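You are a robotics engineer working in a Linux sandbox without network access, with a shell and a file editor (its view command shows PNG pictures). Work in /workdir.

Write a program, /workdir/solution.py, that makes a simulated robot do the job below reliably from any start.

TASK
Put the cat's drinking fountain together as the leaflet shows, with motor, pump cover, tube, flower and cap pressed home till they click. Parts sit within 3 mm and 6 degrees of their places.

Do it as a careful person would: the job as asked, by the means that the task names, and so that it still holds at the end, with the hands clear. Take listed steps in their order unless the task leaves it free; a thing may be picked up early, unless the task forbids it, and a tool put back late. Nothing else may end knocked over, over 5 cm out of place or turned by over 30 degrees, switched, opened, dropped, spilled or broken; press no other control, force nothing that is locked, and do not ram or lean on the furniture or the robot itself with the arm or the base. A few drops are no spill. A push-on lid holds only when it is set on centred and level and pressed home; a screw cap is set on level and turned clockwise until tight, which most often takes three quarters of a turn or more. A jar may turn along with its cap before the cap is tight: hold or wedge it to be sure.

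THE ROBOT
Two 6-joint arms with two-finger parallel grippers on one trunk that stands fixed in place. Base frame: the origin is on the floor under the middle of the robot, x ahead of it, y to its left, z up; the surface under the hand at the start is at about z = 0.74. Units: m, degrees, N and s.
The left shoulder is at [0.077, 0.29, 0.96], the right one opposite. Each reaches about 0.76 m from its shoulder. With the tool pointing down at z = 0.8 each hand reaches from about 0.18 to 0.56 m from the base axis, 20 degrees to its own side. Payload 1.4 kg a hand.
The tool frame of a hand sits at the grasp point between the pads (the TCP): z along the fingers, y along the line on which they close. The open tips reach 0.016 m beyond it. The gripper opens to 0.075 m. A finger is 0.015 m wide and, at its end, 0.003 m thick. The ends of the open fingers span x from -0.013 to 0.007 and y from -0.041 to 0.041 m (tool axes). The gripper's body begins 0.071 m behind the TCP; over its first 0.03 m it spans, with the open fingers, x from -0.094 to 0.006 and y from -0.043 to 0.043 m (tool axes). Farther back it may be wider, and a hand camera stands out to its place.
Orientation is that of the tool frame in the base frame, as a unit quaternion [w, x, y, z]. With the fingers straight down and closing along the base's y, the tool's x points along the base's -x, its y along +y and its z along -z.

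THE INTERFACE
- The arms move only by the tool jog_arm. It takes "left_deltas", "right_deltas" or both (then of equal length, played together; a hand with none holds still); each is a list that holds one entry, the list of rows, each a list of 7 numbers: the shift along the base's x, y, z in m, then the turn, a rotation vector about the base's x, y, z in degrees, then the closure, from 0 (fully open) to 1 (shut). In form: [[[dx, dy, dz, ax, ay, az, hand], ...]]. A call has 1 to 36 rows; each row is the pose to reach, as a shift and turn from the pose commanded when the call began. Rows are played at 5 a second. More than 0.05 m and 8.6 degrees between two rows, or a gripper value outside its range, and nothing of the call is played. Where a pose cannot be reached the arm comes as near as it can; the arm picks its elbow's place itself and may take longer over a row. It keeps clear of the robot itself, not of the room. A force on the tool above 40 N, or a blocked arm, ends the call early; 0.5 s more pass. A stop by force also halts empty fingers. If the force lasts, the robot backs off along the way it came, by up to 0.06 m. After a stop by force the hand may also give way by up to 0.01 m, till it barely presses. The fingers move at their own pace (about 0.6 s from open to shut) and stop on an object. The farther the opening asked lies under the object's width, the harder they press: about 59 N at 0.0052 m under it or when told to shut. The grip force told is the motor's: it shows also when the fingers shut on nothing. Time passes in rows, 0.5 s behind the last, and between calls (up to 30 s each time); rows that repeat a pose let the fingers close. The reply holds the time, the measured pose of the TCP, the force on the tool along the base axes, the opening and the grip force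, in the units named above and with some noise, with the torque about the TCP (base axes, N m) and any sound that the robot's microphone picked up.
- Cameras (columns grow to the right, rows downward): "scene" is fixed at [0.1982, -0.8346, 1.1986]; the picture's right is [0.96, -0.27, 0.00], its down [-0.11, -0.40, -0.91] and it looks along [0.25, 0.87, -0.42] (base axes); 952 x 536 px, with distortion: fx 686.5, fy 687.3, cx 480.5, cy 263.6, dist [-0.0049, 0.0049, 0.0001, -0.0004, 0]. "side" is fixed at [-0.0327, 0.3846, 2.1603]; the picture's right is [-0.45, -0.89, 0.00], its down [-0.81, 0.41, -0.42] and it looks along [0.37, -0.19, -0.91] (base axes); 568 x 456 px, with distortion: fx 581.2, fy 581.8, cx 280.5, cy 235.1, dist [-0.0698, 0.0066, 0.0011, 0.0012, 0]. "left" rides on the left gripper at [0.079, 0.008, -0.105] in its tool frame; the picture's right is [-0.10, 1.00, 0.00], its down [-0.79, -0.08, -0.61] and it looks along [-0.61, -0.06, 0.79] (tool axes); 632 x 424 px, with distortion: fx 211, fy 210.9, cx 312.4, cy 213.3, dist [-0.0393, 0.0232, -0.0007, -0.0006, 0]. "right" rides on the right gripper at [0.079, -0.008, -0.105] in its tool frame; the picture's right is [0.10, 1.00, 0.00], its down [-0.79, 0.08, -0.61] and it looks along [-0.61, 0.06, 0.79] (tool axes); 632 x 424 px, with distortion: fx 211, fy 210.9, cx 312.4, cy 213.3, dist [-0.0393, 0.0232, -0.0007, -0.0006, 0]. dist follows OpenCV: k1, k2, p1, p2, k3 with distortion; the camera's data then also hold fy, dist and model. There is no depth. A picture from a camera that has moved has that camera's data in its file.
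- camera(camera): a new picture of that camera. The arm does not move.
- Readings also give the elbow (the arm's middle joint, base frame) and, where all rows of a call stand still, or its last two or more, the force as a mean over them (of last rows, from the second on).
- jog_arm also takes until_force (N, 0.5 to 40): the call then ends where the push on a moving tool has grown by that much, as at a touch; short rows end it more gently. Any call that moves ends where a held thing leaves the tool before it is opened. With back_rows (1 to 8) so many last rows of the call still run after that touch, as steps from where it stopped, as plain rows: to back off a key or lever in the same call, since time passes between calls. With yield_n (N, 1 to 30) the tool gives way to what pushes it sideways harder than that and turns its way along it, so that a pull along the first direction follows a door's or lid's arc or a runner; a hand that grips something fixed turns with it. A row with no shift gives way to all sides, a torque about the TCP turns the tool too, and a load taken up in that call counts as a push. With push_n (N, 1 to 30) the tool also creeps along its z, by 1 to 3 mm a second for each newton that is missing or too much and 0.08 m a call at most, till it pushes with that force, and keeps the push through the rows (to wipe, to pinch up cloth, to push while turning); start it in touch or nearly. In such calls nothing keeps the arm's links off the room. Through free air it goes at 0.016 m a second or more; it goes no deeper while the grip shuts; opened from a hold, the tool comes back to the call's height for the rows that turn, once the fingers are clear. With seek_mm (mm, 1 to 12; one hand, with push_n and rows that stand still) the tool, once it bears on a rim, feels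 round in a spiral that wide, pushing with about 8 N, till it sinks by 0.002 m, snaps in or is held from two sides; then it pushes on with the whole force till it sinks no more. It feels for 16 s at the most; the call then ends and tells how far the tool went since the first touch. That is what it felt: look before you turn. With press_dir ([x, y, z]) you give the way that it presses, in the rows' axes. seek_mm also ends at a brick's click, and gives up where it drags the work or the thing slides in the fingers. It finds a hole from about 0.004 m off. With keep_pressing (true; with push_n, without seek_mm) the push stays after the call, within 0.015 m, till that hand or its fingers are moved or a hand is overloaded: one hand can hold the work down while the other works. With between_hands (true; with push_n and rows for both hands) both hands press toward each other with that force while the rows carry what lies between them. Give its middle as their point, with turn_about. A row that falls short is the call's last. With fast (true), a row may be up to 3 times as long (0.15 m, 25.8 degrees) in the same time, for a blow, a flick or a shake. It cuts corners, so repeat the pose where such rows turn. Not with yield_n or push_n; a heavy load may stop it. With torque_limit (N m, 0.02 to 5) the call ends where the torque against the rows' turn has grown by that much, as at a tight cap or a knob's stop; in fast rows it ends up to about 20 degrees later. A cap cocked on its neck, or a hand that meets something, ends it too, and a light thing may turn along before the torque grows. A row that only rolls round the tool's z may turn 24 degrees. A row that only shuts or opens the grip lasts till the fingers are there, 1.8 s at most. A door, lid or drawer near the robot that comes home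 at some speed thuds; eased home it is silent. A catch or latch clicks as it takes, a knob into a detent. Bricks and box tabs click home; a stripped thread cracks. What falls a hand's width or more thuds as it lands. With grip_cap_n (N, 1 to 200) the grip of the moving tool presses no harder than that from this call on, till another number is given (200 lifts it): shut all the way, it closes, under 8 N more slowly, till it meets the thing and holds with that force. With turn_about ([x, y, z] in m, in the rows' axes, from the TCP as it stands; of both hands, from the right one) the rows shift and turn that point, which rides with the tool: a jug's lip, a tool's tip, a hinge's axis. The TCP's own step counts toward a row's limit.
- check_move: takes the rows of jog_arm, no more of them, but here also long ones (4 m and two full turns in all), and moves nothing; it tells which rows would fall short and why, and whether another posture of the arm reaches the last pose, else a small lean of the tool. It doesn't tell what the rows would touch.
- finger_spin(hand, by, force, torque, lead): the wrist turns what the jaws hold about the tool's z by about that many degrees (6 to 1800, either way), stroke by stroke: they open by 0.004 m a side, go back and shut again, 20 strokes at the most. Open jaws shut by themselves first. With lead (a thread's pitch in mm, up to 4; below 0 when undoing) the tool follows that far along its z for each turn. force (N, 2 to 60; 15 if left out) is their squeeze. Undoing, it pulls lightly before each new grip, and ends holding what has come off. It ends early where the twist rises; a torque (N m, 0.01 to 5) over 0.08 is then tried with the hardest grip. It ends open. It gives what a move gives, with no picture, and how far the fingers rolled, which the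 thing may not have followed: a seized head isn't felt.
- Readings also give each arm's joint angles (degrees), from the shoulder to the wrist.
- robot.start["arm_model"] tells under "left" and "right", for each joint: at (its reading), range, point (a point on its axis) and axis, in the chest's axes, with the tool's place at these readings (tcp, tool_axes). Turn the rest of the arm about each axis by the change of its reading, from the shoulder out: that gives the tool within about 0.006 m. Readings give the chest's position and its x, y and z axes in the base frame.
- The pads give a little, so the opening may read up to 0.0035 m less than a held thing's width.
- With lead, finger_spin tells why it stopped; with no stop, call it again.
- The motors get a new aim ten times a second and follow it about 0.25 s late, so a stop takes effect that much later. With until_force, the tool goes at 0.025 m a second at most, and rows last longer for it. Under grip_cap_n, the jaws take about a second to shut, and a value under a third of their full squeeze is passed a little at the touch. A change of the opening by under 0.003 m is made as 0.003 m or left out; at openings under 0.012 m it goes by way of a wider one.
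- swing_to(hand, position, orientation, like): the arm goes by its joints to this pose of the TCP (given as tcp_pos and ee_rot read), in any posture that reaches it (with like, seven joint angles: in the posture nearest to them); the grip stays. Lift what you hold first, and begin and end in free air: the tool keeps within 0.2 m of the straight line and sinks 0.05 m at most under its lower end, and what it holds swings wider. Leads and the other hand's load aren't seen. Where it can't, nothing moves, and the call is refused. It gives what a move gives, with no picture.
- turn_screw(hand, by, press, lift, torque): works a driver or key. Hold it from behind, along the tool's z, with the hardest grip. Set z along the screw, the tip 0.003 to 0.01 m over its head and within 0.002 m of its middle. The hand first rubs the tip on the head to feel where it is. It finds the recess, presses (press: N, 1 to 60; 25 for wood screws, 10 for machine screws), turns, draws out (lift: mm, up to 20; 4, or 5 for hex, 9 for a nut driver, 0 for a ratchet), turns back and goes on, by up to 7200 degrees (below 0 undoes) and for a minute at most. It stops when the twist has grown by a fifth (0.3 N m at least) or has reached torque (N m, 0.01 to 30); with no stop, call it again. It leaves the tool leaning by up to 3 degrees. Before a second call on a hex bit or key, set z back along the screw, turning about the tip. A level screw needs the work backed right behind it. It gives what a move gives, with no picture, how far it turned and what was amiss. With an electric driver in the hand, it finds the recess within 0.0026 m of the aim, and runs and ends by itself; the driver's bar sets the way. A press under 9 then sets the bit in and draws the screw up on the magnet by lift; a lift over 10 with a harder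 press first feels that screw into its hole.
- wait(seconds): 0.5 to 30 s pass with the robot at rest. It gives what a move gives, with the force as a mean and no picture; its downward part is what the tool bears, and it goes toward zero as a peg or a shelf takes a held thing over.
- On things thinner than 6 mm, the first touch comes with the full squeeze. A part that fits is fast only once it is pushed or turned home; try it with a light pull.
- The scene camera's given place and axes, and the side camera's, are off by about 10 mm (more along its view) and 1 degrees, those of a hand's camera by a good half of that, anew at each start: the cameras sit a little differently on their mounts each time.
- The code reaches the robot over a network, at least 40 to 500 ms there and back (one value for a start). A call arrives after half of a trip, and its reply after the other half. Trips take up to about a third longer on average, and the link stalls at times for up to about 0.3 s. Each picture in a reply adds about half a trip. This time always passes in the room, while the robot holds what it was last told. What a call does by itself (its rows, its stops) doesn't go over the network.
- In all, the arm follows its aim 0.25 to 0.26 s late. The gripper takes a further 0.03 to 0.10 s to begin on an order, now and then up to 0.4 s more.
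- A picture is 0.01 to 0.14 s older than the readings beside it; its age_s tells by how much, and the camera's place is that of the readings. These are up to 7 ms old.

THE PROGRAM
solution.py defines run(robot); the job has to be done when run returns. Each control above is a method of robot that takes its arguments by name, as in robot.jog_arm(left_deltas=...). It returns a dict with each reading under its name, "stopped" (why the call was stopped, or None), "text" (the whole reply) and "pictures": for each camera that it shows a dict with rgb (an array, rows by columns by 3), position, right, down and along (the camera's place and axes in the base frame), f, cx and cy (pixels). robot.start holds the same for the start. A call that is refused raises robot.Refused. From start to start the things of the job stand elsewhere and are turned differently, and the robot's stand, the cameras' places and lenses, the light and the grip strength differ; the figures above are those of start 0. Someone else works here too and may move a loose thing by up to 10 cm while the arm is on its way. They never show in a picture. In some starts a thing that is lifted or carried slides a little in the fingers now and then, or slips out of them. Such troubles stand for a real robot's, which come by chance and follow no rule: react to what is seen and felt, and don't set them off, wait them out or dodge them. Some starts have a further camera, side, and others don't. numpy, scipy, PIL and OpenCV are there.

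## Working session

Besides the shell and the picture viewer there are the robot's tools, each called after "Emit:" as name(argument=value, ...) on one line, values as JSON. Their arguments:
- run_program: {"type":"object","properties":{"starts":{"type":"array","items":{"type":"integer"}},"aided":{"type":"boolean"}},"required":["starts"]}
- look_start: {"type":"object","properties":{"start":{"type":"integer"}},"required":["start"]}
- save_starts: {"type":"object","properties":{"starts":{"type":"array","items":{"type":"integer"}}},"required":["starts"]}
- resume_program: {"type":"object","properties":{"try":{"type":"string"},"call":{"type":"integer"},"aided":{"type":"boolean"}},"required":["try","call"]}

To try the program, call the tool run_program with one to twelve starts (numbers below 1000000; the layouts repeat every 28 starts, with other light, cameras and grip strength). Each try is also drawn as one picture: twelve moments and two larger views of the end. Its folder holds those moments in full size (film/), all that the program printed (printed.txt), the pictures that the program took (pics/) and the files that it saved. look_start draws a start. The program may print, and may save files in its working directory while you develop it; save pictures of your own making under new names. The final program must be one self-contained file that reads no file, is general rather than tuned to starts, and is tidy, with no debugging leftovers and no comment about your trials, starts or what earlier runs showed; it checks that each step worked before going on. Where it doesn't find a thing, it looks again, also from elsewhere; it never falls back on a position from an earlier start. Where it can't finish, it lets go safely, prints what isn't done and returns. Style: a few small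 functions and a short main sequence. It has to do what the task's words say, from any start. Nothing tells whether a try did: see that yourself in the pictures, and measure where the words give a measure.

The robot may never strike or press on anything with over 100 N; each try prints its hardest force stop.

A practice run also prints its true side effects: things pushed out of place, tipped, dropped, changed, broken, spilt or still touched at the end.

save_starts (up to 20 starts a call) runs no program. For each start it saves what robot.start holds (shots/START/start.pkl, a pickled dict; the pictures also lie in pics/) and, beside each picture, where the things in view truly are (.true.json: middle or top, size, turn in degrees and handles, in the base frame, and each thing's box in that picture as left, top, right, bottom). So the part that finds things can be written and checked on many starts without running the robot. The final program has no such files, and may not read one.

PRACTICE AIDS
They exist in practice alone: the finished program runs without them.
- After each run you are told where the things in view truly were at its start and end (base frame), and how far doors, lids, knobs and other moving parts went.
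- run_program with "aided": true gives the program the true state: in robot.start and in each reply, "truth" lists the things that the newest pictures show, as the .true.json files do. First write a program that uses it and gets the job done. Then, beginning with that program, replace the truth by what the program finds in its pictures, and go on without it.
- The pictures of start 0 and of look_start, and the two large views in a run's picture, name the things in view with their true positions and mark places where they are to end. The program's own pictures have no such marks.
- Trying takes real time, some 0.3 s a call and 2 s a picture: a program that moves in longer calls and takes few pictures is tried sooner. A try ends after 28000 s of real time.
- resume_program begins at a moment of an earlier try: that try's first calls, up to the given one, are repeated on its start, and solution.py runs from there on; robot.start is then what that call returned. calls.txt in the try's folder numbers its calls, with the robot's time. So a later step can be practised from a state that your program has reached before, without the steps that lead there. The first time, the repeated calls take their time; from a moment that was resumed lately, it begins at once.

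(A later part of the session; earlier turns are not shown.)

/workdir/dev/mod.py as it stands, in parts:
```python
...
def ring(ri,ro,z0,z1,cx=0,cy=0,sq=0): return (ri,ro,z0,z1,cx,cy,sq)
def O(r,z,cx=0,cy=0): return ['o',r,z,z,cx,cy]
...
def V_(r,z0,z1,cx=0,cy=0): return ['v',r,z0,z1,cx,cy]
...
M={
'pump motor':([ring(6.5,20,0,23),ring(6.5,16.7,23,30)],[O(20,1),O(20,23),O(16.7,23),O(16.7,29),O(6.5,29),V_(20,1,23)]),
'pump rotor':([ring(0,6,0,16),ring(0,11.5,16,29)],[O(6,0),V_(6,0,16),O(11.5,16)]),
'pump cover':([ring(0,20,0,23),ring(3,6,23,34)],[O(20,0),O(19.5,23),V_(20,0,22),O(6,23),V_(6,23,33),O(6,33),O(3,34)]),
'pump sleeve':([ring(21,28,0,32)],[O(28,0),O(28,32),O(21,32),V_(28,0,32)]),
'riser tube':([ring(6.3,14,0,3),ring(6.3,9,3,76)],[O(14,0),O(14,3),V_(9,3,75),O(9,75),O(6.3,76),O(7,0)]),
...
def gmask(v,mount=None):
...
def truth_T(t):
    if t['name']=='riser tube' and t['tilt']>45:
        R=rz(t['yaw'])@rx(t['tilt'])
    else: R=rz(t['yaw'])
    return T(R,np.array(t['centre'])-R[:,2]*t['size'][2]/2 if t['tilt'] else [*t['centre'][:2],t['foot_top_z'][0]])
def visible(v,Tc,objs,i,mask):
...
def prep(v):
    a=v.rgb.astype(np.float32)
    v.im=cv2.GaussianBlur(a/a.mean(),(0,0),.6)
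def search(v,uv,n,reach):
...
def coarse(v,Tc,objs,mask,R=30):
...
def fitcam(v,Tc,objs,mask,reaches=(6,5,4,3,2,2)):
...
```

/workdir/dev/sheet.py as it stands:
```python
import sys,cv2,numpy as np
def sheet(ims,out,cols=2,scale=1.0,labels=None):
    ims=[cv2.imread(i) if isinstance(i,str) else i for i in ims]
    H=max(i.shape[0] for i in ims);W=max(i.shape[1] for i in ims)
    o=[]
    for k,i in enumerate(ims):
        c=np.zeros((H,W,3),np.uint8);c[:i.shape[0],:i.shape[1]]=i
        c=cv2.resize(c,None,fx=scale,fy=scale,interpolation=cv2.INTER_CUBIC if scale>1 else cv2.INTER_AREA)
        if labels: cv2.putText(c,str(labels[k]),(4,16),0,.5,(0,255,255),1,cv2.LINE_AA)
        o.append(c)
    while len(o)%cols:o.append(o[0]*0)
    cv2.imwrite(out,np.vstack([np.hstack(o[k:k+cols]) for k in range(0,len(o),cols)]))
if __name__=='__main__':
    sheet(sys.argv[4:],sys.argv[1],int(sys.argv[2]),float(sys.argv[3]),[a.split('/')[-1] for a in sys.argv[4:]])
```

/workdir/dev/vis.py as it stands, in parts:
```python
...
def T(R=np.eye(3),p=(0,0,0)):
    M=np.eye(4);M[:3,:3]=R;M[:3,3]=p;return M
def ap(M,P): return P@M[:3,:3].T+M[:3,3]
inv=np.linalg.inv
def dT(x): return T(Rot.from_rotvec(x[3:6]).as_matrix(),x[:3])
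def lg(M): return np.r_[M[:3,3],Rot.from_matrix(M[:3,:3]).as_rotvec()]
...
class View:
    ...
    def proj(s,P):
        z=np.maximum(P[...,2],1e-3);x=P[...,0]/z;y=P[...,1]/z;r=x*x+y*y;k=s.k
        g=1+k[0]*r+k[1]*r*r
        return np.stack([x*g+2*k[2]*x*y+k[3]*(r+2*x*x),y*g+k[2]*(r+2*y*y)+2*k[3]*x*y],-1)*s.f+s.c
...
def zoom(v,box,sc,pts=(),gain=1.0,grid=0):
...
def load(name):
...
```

View /workdir/v/a.png

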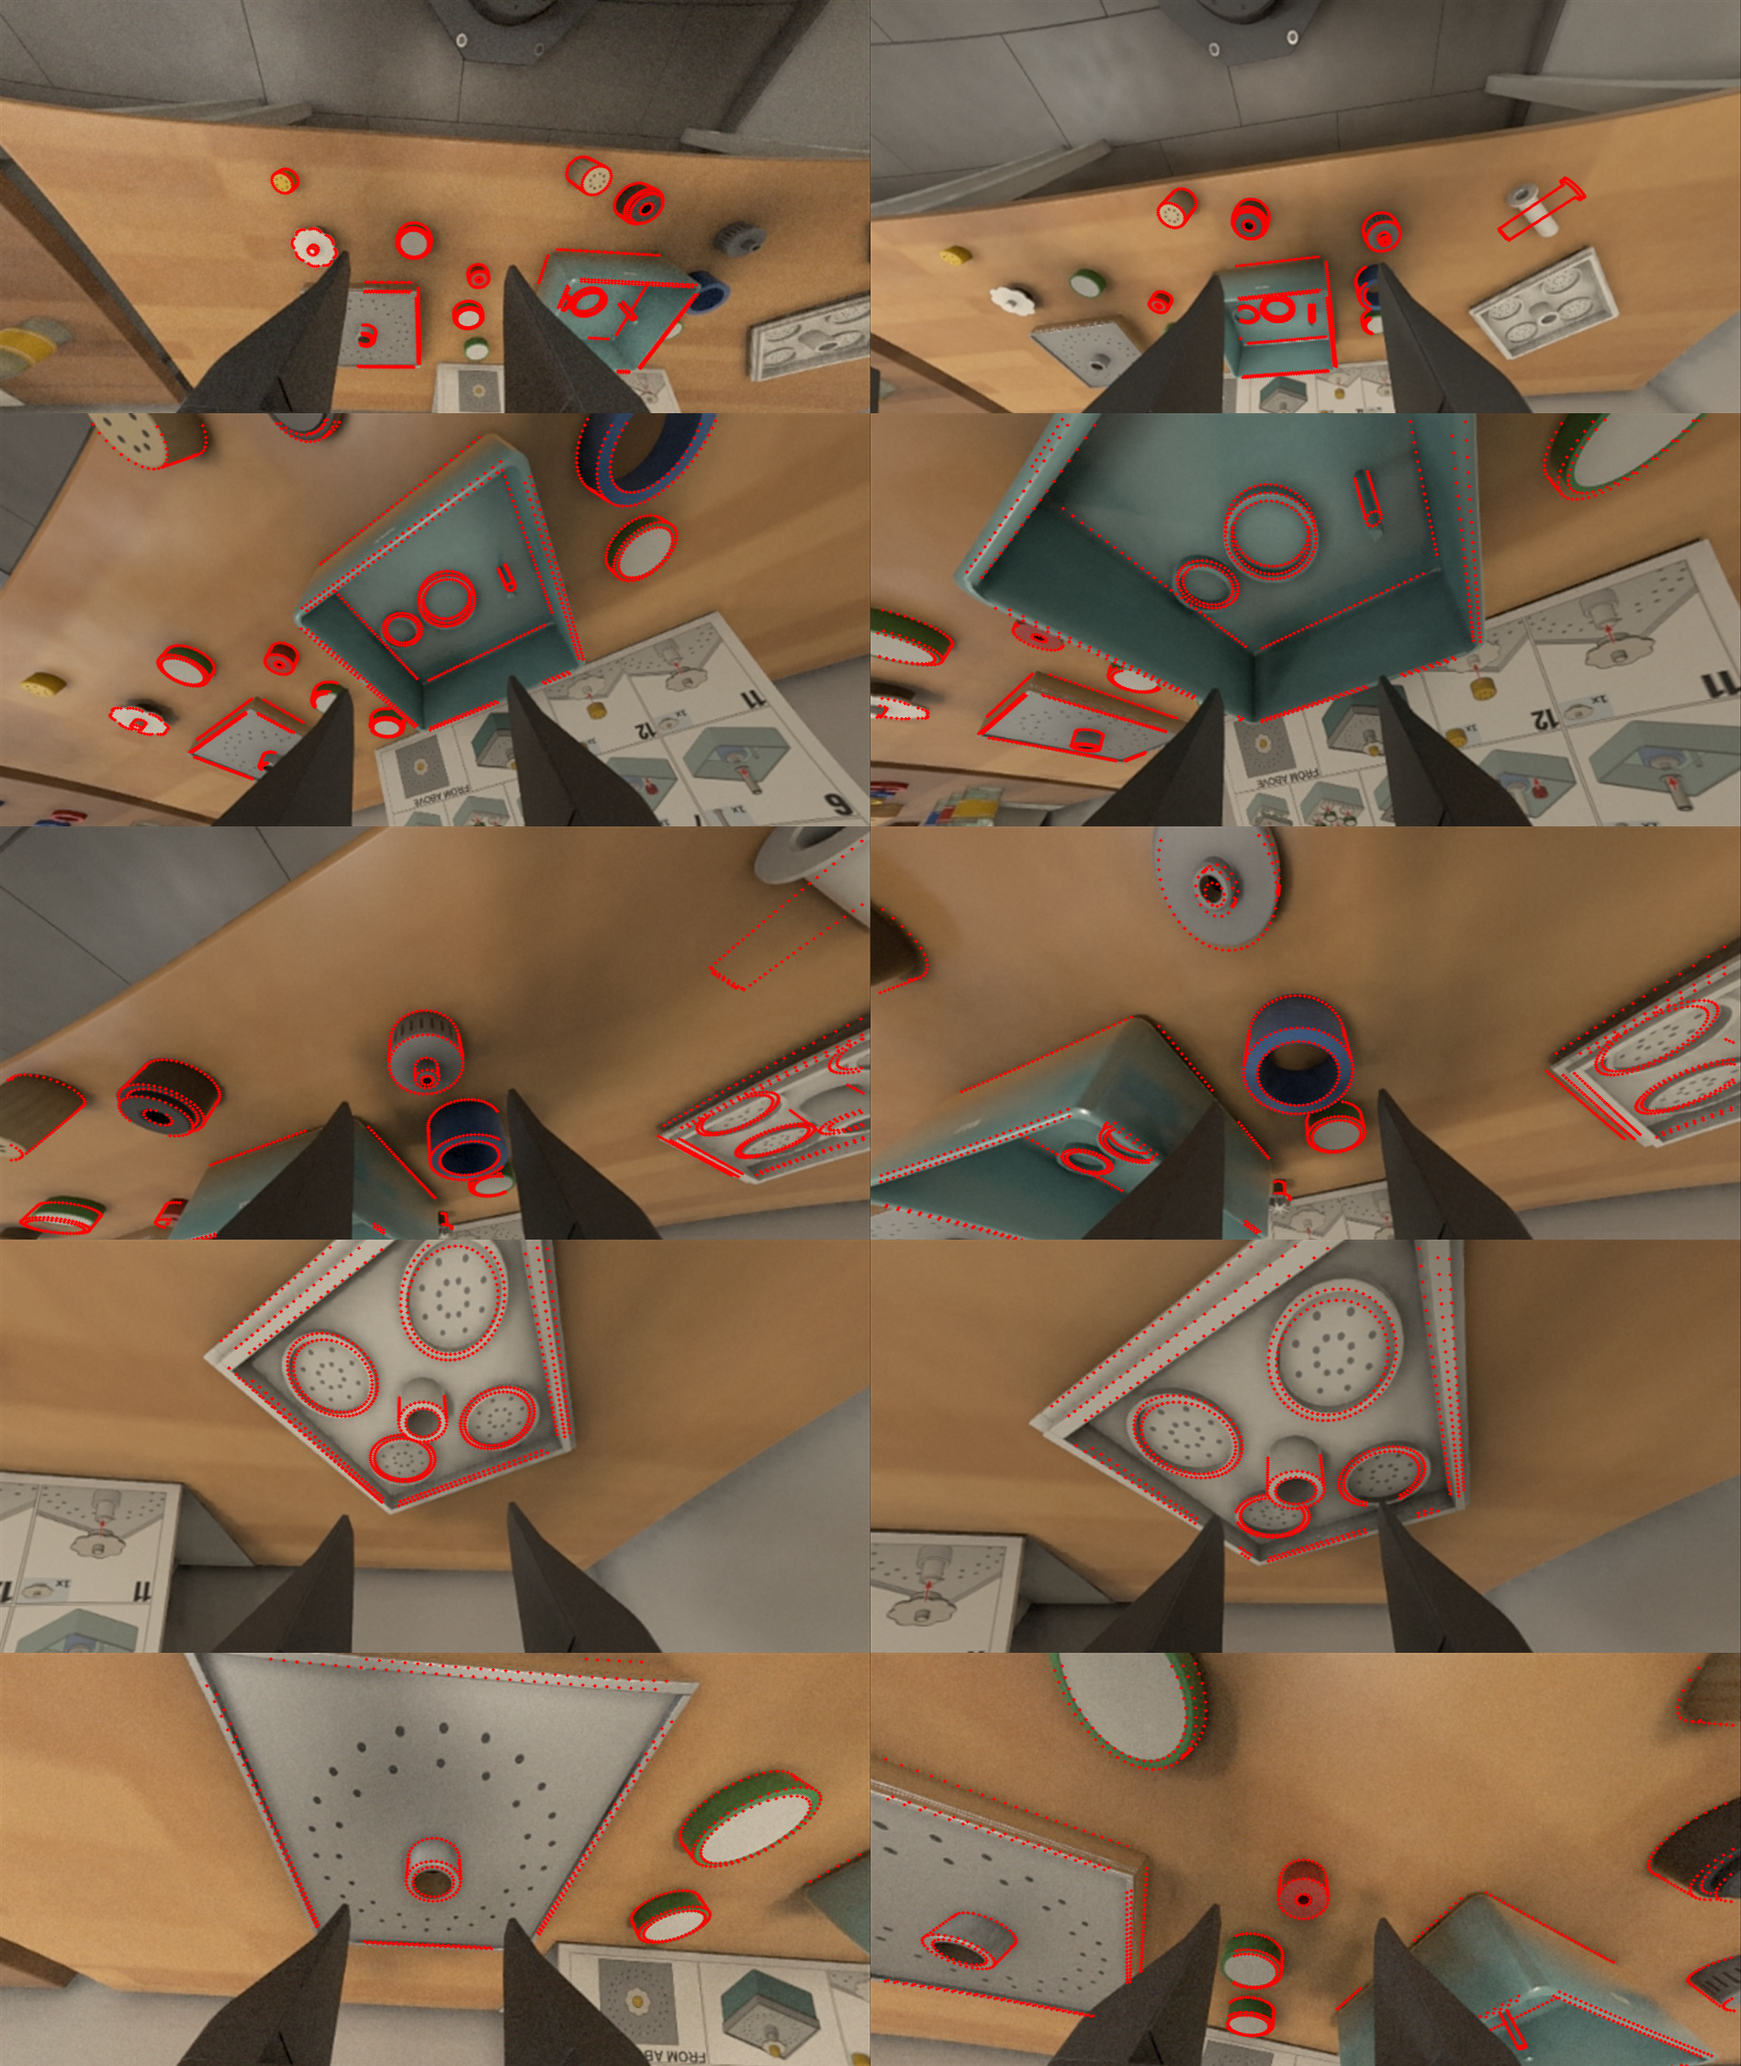

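```bash
cd /workdir/dev; sed -i "s/R=rz(t\['yaw'\])@rx(t\['tilt'\])/R=rz(t['yaw'])@ry(t['tilt'])/" mod.py
cat > c2.py <<'E'
from mod import *
import mod,sys
from sheet import sheet
import scipy.sparse as sp, scipy.sparse.linalg as spl
M['fountain basin'][0][4]=ring(0,3,3,43,-52,0)
E=M['fountain basin'][1];E[9]=V_(3,3,42,-52,0);E[10]=O(3,42,-52,0)
M['filter holder'][1].append(O(14,3))
M['carbon filter'][1][1]=O(20.7,16)
M['pump rotor'][1].append(O(11.5,17.5))
views=[];objT={}
for run in('e1','e2','e3'):
    for v in load(run):
        if v.cam not in SIDE or v.truth is None: continue
        if any(t['foot_top_z'][0]>.7405 and t['name']!='x' and t['centre'][2]>.8 for t in v.truth): continue
        v.keys=[]
        for t in v.truth:
            if t['foot_top_z'][0]>.7405: continue
            k=(run,t['name'],tuple(t['centre']),t['yaw']);objT.setdefault(k,truth_T(t))
            if np.linalg.norm(objT[k][:3,3]-v.T[:3,3])<.33: v.keys.append(k)
        if not v.keys: continue
        v.run=run;prep(v);v.mask=gmask(v);views.append(v)
ref={}
for v in views:
    ob=[(k[1],objT[k]) for k in v.keys]
    far=[(t['name'],truth_T(t)) for t in v.truth if t['foot_top_z'][0]<.7405 and np.linalg.norm(np.array(t['centre'])-v.T[:3,3])<.5]
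    v.Tc=coarse(v,v.T,far,v.mask);v.Tc,uv,m,res=fitcam(v,v.Tc,far,v.mask,(6,4,3));v.T0=v.Tc.copy()
views=[v for v in views if np.linalg.norm(lg(inv(v.T)@v.Tc)[3:])<np.radians(7)]
print(len(views))
M0={n:[list(e) for e in M[n][1]] for n in M};O0=dict(objT)
ix={};N=0
def var(k,n):
    global N
    ix[k]=N;N+=n
for i in range(len(views)):var(i,6)
for k in objT:var(k,6)
for n in M:
    for j in range(len(M[n][1])):var((n,j),4)
for reach in(3,3,3,3,2.5,2.5,2,2,2,2):
    H=np.zeros((N,N));g=np.zeros(N);st={}
    for i,v in enumerate(views):
        ob=[(k[1],objT[k]) for k in v.keys];v.uv=[]
        for j,k in enumerate(v.keys):
            P,rad,e,uv,n=visible(v,v.Tc,ob,j,v.mask)
            if len(P)<5: continue
            off,w=search(v,uv,n,reach);C=inv(v.Tc)@objT[k];Pc=ap(C,P/1000);v.uv.append(uv)
            a=np.stack([((v.proj(Pc+1e-5*d)-uv)*n).sum(1)/1e-5 for d in np.eye(3)],1);b=a@C[:3,:3]
            sc=np.linalg.norm(a,axis=1)/1000
            W=w/(1+(off/(reach/4))**2)*np.minimum(sc,2)/2*(sc>.8)
            J=np.c_[-a,-np.cross(Pc,a),b,np.cross(P/1000,b),(b*rad).sum(1)/1000,b[:,2]/1000,b[:,:2]/1000]
            for q in np.unique(e):
                s=e==q;id=np.r_[ix[i]+np.arange(6),ix[k]+np.arange(6),ix[(k[1],q)]+np.arange(4)]
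                H[np.ix_(id,id)]+=J[s].T@(J[s]*W[s,None]);g[id]+=J[s].T@(W[s]*off[s])
                st.setdefault((k[1],q),[]).append(np.c_[off[s],w[s],sc[s]][sc[s]>.8])
    def prior(i,cur,sig):
        id=ix[i]+np.arange(len(cur));H[id,id]+=1/np.array(sig)**2;g[id]-=np.array(cur)/np.array(sig)**2
    for i,v in enumerate(views):prior(i,lg(inv(v.T0)@v.Tc),[.001]*3+[.005]*3)
    for k in objT:prior(k,lg(inv(O0[k])@objT[k]),[.0001,.0001,1e-6,1e-6,1e-6,.01] if k[1]!='riser tube' else [.0003,.0003,.0003,.005,.005,.001])
    for n in M:
        for j,e in enumerate(M[n][1]):
            e0=M0[n][j];c=.5 if(e0[4] or e0[5]) else 1e-4
            prior((n,j),[e[1]-e0[1],e[2]-e0[2],e[4]-e0[4],e[5]-e0[5]],[.5,.5 if e[0]!='v' else 1e-4,c,c])
    x=np.linalg.solve(H,g)
    for i,v in enumerate(views):v.Tc=v.Tc@dT(x[ix[i]:ix[i]+6])
    for k in objT:objT[k]=objT[k]@dT(x[ix[k]:ix[k]+6])
    for n in M:
        for j,e in enumerate(M[n][1]):
            d=x[ix[(n,j)]:][:4];e[1]+=d[0];e[2]+=d[1];e[3]+=d[1];e[4]+=d[2];e[5]+=d[3]
for n in M:
    print(n)
    for j,e in enumerate(M[n][1]):
        s=np.vstack(st.get((n,j),[np.zeros((1,3))]));gd=s[:,1]>.3
        print('   ',M0[n][j],'->',np.round(e[1:],2),'n',len(s),'seen %.2f'%gd.mean(),'mad %.2f'%(np.median(abs(s[gd,0])) if gd.any() else 9))
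pickle.dump([(v.run,v.cam,v.q,v.tool,v.T,v.Tc,v.w) for v in views],open('ba.pkl','wb'))
pickle.dump(([(v.run,v.rgb,v.uv) for v in views]),open('ba_im.pkl','wb'))
E
time python3 c2.py
```

```text
74
pump motor
    ['o', 20, 1, 1, 0, 0] -> [19.79  0.7   0.7  -0.    0.  ] n 367 seen 0.92 mad 0.29
    ['o', 20, 23, 23, 0, 0] -> [19.96 23.85 23.85  0.    0.  ] n 436 seen 0.97 mad 0.27
    ['o', 16.7, 23, 23, 0, 0] -> [16.06 23.28 23.28 -0.    0.  ] n 203 seen 0.93 mad 0.56
    ['o', 16.7, 29, 29, 0, 0] -> [16.48 29.18 29.18  0.   -0.  ] n 429 seen 0.97 mad 0.26
    ['o', 6.5, 29, 29, 0, 0] -> [ 6.96 29.15 29.15  0.   -0.  ] n 127 seen 1.00 mad 0.22
    ['v', 20, 1, 23, 0, 0] -> [19.69  1.   23.    0.   -0.  ] n 337 seen 0.93 mad 0.58
pump rotor
    ['o', 6, 0, 0, 0, 0] -> [ 6.15 -0.09 -0.09  0.    0.  ] n 85 seen 0.93 mad 0.75
    ['v', 6, 0, 16, 0, 0] -> [ 6.04 -0.   16.   -0.    0.  ] n 101 seen 0.94 mad 0.45
    ['o', 11.5, 16, 16, 0, 0] -> [11.37 16.5  16.5  -0.    0.  ] n 152 seen 0.63 mad 1.03
    ['o', 11.5, 17.5, 17.5, 0, 0] -> [11.17 18.3  18.3  -0.   -0.  ] n 144 seen 0.95 mad 0.69
pump cover
    ['o', 20, 0, 0, 0, 0] -> [19.89  0.35  0.35  0.   -0.  ] n 291 seen 0.98 mad 0.30
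    ['o', 19.5, 23, 23, 0, 0] -> [19.81 22.07 22.07 -0.   -0.  ] n 508 seen 0.97 mad 0.29
    ['v', 20, 0, 22, 0, 0] -> [19.98  0.   22.    0.   -0.  ] n 264 seen 0.99 mad 0.37
    ['o', 6, 23, 23, 0, 0] -> [ 5.9  22.61 22.61 -0.   -0.  ] n 109 seen 0.91 mad 0.22
    ['v', 6, 23, 33, 0, 0] -> [ 5.91 23.   33.    0.    0.  ] n 117 seen 0.95 mad 0.32
    ['o', 6, 33, 33, 0, 0] -> [ 5.58 33.24 33.24 -0.   -0.  ] n 150 seen 0.99 mad 0.57
    ['o', 3, 34, 34, 0, 0] -> [ 3.21 34.69 34.69 -0.   -0.  ] n 139 seen 0.98 mad 0.26
pump sleeve
    ['o', 28, 0, 0, 0, 0] -> [28.01  0.54  0.54 -0.    0.  ] n 781 seen 0.99 mad 0.19
    ['o', 28, 32, 32, 0, 0] -> [27.8 32.1 32.1  0.  -0. ] n 1494 seen 0.96 mad 0.20
    ['o', 21, 32, 32, 0, 0] -> [20.57 32.28 32.28 -0.   -0.  ] n 1183 seen 0.96 mad 0.19
    ['v', 28, 0, 32, 0, 0] -> [27.96 -0.   32.   -0.    0.  ] n 659 seen 1.00 mad 0.18
riser tube
    ['o', 14, 0, 0, 0, 0] -> [14.1   0.07  0.07 -0.   -0.  ] n 275 seen 0.92 mad 0.19
    ['o', 14, 3, 3, 0, 0] -> [14.13  2.83  2.83 -0.   -0.  ] n 182 seen 0.85 mad 0.30
    ['v', 9, 3, 75, 0, 0] -> [ 9.11  3.   75.    0.    0.  ] n 690 seen 0.95 mad 0.18
    ['o', 9, 75, 75, 0, 0] -> [ 9.05 75.31 75.31 -0.   -0.  ] n 116 seen 0.88 mad 0.43
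    ['o', 6.3, 76, 76, 0, 0] -> [ 6.3 76.  76.   0.   0. ] n 1 seen 0.00 mad 9.00
    ['o', 7, 0, 0, 0, 0] -> [ 7.22 -0.08 -0.08  0.   -0.  ] n 135 seen 0.85 mad 0.41
mineral cartridge
    ['o', 14, 1, 1, 0, 0] -> [13.92  1.04  1.04  0.   -0.  ] n 227 seen 0.98 mad 0.30
    ['o', 14, 42, 42, 0, 0] -> [13.63 41.43 41.43 -0.    0.  ] n 270 seen 1.00 mad 0.25
    ['v', 14, 1, 42, 0, 0] -> [14.04  1.   42.    0.    0.  ] n 395 seen 0.96 mad 0.23
level float
    ['o', 13, 0, 0, 0, 0] -> [12.67  0.17  0.17 -0.    0.  ] n 164 seen 1.00 mad 0.14
    ['o', 13, 18, 18, 0, 0] -> [12.87 17.83 17.83 -0.    0.  ] n 337 seen 1.00 mad 0.15
    ['o', 3.8, 18, 18, 0, 0] -> [ 3.54 18.18 18.18 -0.    0.  ] n 132 seen 1.00 mad 0.14
    ['v', 13, 0, 18, 0, 0] -> [12.75 -0.   18.   -0.    0.  ] n 182 seen 1.00 mad 0.18
carbon filter
    ['o', 21, 1.5, 1.5, 0, 0] -> [20.56  0.81  0.81  0.   -0.  ] n 1354 seen 0.99 mad 0.25
    ['o', 20.7, 16, 16, 0, 0] -> [20.68 16.78 16.78 -0.   -0.  ] n 2839 seen 0.96 mad 0.34
    ['o', 18, 17, 17, 0, 0] -> [17.84 16.78 16.78  0.    0.  ] n 2481 seen 0.99 mad 0.24
    ['v', 21, 1.5, 16, 0, 0] -> [20.56  1.5  16.   -0.   -0.  ] n 768 seen 0.97 mad 0.30
flower spout
    ['f', 27, 19, 19, 0, 0] -> [28.14 18.68 18.68  0.   -0.  ] n 265 seen 1.00 mad 0.12
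    ['o', 5, 27, 27, 0, 0] -> [ 5.41 26.7  26.7   0.   -0.  ] n 65 seen 0.94 mad 0.24
    ['o', 5, 19, 19, 0, 0] -> [ 5.27 19.11 19.11  0.   -0.  ] n 48 seen 0.96 mad 0.16
    ['v', 5, 19, 27, 0, 0] -> [ 5.28 19.   27.    0.   -0.  ] n 43 seen 1.00 mad 0.46
bubbler cap
    ['o', 11, 0, 0, 0, 0] -> [10.88 -0.11 -0.11 -0.   -0.  ] n 119 seen 0.99 mad 0.21
    ['o', 11, 16, 16, 0, 0] -> [10.75 15.1  15.1  -0.   -0.  ] n 202 seen 1.00 mad 0.26
    ['v', 11, 0, 16, 0, 0] -> [10.86 -0.   16.    0.   -0.  ] n 126 seen 0.99 mad 0.28
fountain basin
    ['s', 80, 0, 0, 0, 0] -> [79.42  1.15  1.15  0.   -0.  ] n 1454 seen 0.99 mad 0.37
    ['s', 79.5, 69, 69, 0, 0] -> [79.3  69.47 69.47 -0.    0.  ] n 2519 seen 0.83 mad 0.45
    ['s', 76.5, 69, 69, 0, 0] -> [76.06 69.23 69.23  0.   -0.  ] n 2445 seen 0.93 mad 0.43
    ['o', 20.5, 10, 10, 0, 0] -> [21.29 11.79 11.79 -0.    0.  ] n 825 seen 1.00 mad 0.45
    ['o', 24, 10, 10, 0, 0] -> [22.92  9.84  9.84  0.   -0.  ] n 877 seen 0.99 mad 0.62
    ['o', 14.5, 13, 13, 47, 0] -> [14.54 13.53 13.53 47.84  0.61] n 605 seen 0.92 mad 0.69
    ['o', 17.5, 13, 13, 47, 0] -> [16.68 14.33 14.33 47.89 -0.47] n 703 seen 0.98 mad 0.79
    ['o', 24, 3, 3, 0, 0] -> [23.38  3.46  3.46 -0.    0.  ] n 287 seen 0.94 mad 0.65
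    ['o', 20.5, 3, 3, 0, 0] -> [20.6   3.16  3.16  0.    0.  ] n 17 seen 1.00 mad 1.48
    ['v', 3, 3, 42, -52, 0] -> [  2.94   3.    42.   -51.79   0.16] n 400 seen 0.89 mad 0.48
    ['o', 3, 42, 42, -52, 0] -> [  2.77  42.73  42.73 -51.47  -0.26] n 225 seen 0.74 mad 0.86
    ['s', 76, 3, 3, 0, 0] -> [75.47  4.18  4.18 -0.    0.  ] n 1136 seen 0.88 mad 0.54
filter holder
    ['s', 80, 9, 9, 0, 0] -> [80.48  8.1   8.1   0.    0.  ] n 1012 seen 0.86 mad 0.65
    ['s', 75.5, 15, 15, 0, 0] -> [75.67 14.5  14.5  -0.    0.  ] n 1460 seen 0.83 mad 0.51
    ['s', 71, 15, 15, 0, 0] -> [70.41 14.17 14.17 -0.   -0.  ] n 1360 seen 0.89 mad 0.54
    ['o', 10, 27, 27, 0, 0] -> [10.08 26.73 26.73 -0.   -0.  ] n 306 seen 0.98 mad 0.27
    ['o', 14, 27, 27, 0, 0] -> [14.03 26.4  26.4  -0.   -0.  ] n 429 seen 0.93 mad 0.35
    ['v', 14, 3, 27, 0, 0] -> [14.2  3.  27.  -0.  -0. ] n 317 seen 0.97 mad 0.34
    ['o', 21.5, 7, 7, 37, 37] -> [22.22  6.7   6.7  37.1  36.15] n 651 seen 0.98 mad 0.65
    ['o', 21.5, 7, 7, -37, 37] -> [ 21.72   6.79   6.79 -36.32  35.95] n 568 seen 0.97 mad 0.63
    ['o', 21.5, 7, 7, -37, -37] -> [ 21.87   6.67   6.67 -35.97 -36.88] n 498 seen 0.93 mad 0.74
    ['o', 21.5, 7, 7, 37, -37] -> [ 21.27   7.22   7.22  37.68 -37.68] n 631 seen 0.96 mad 0.60
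    ['o', 24.5, 7, 7, 37, 37] -> [24.25  7.08  7.08 37.44 36.37] n 689 seen 0.97 mad 0.72
    ['o', 24.5, 7, 7, -37, 37] -> [ 23.86   7.05   7.05 -37.61  37.04] n 612 seen 0.98 mad 0.53
    ['o', 24.5, 7, 7, -37, -37] -> [ 23.69   6.85   6.85 -37.38 -37.7 ] n 536 seen 0.93 mad 0.58
    ['o', 24.5, 7, 7, 37, -37] -> [ 23.79   6.62   6.62  37.6  -37.03] n 671 seen 0.93 mad 0.70
    ['o', 14, 3, 3, 0, 0] -> [14.33  2.7   2.7  -0.    0.  ] n 260 seen 0.95 mad 0.40
drinking dish
    ['s', 80, 21, 21, 0, 0] -> [80.17 21.36 21.36 -0.   -0.  ] n 1126 seen 0.99 mad 0.24
    ['s', 78, 21, 21, 0, 0] -> [77.74 20.73 20.73  0.    0.  ] n 1100 seen 0.99 mad 0.35
    ['s', 80, 0, 0, 0, 0] -> [79.75  0.24  0.24 -0.    0.  ] n 467 seen 0.91 mad 0.39
    ['o', 10.5, 35, 35, 0, 0] -> [10.   36.02 36.02 -0.    0.  ] n 189 seen 0.98 mad 0.25
    ['o', 14, 35, 35, 0, 0] -> [12.95 34.77 34.77 -0.    0.  ] n 247 seen 0.94 mad 0.49
    ['v', 14, 18, 35, 0, 0] -> [14.02 18.   35.    0.    0.  ] n 151 seen 0.93 mad 0.31
    ['o', 14, 17.5, 17.5, 0, 0] -> [13.84 17.89 17.89  0.   -0.  ] n 164 seen 0.91 mad 0.24
real	1m2.020s
user	0m59.715s
sys	0m7.197s
```

```bash
cd /workdir/dev; cat > c3.py <<'E'
from mod import *
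from sheet import sheet
B=pickle.load(open('ba.pkl','rb'));I=pickle.load(open('ba_im.pkl','rb'))
class X:pass
def z(i,box,sc,ov=True):
    x=X();x.rgb=I[i][1];return zoom(x,box,sc,[(np.vstack(I[i][2]),(0,0,255))] if ov else [],1.5)
n=len(I)
sheet([z(8,(200,20,400,150),4.6,0),z(8,(200,20,400,150),4.6),z(13,(180,0,400,150),4.2,0),z(13,(180,0,400,150),4.2),z(n-2,(230,10,430,180),4.2,0),z(n-2,(230,10,430,180),4.2)],'../v/a.png',2)
E
python3 c3.py
```

```text
(no output)
```

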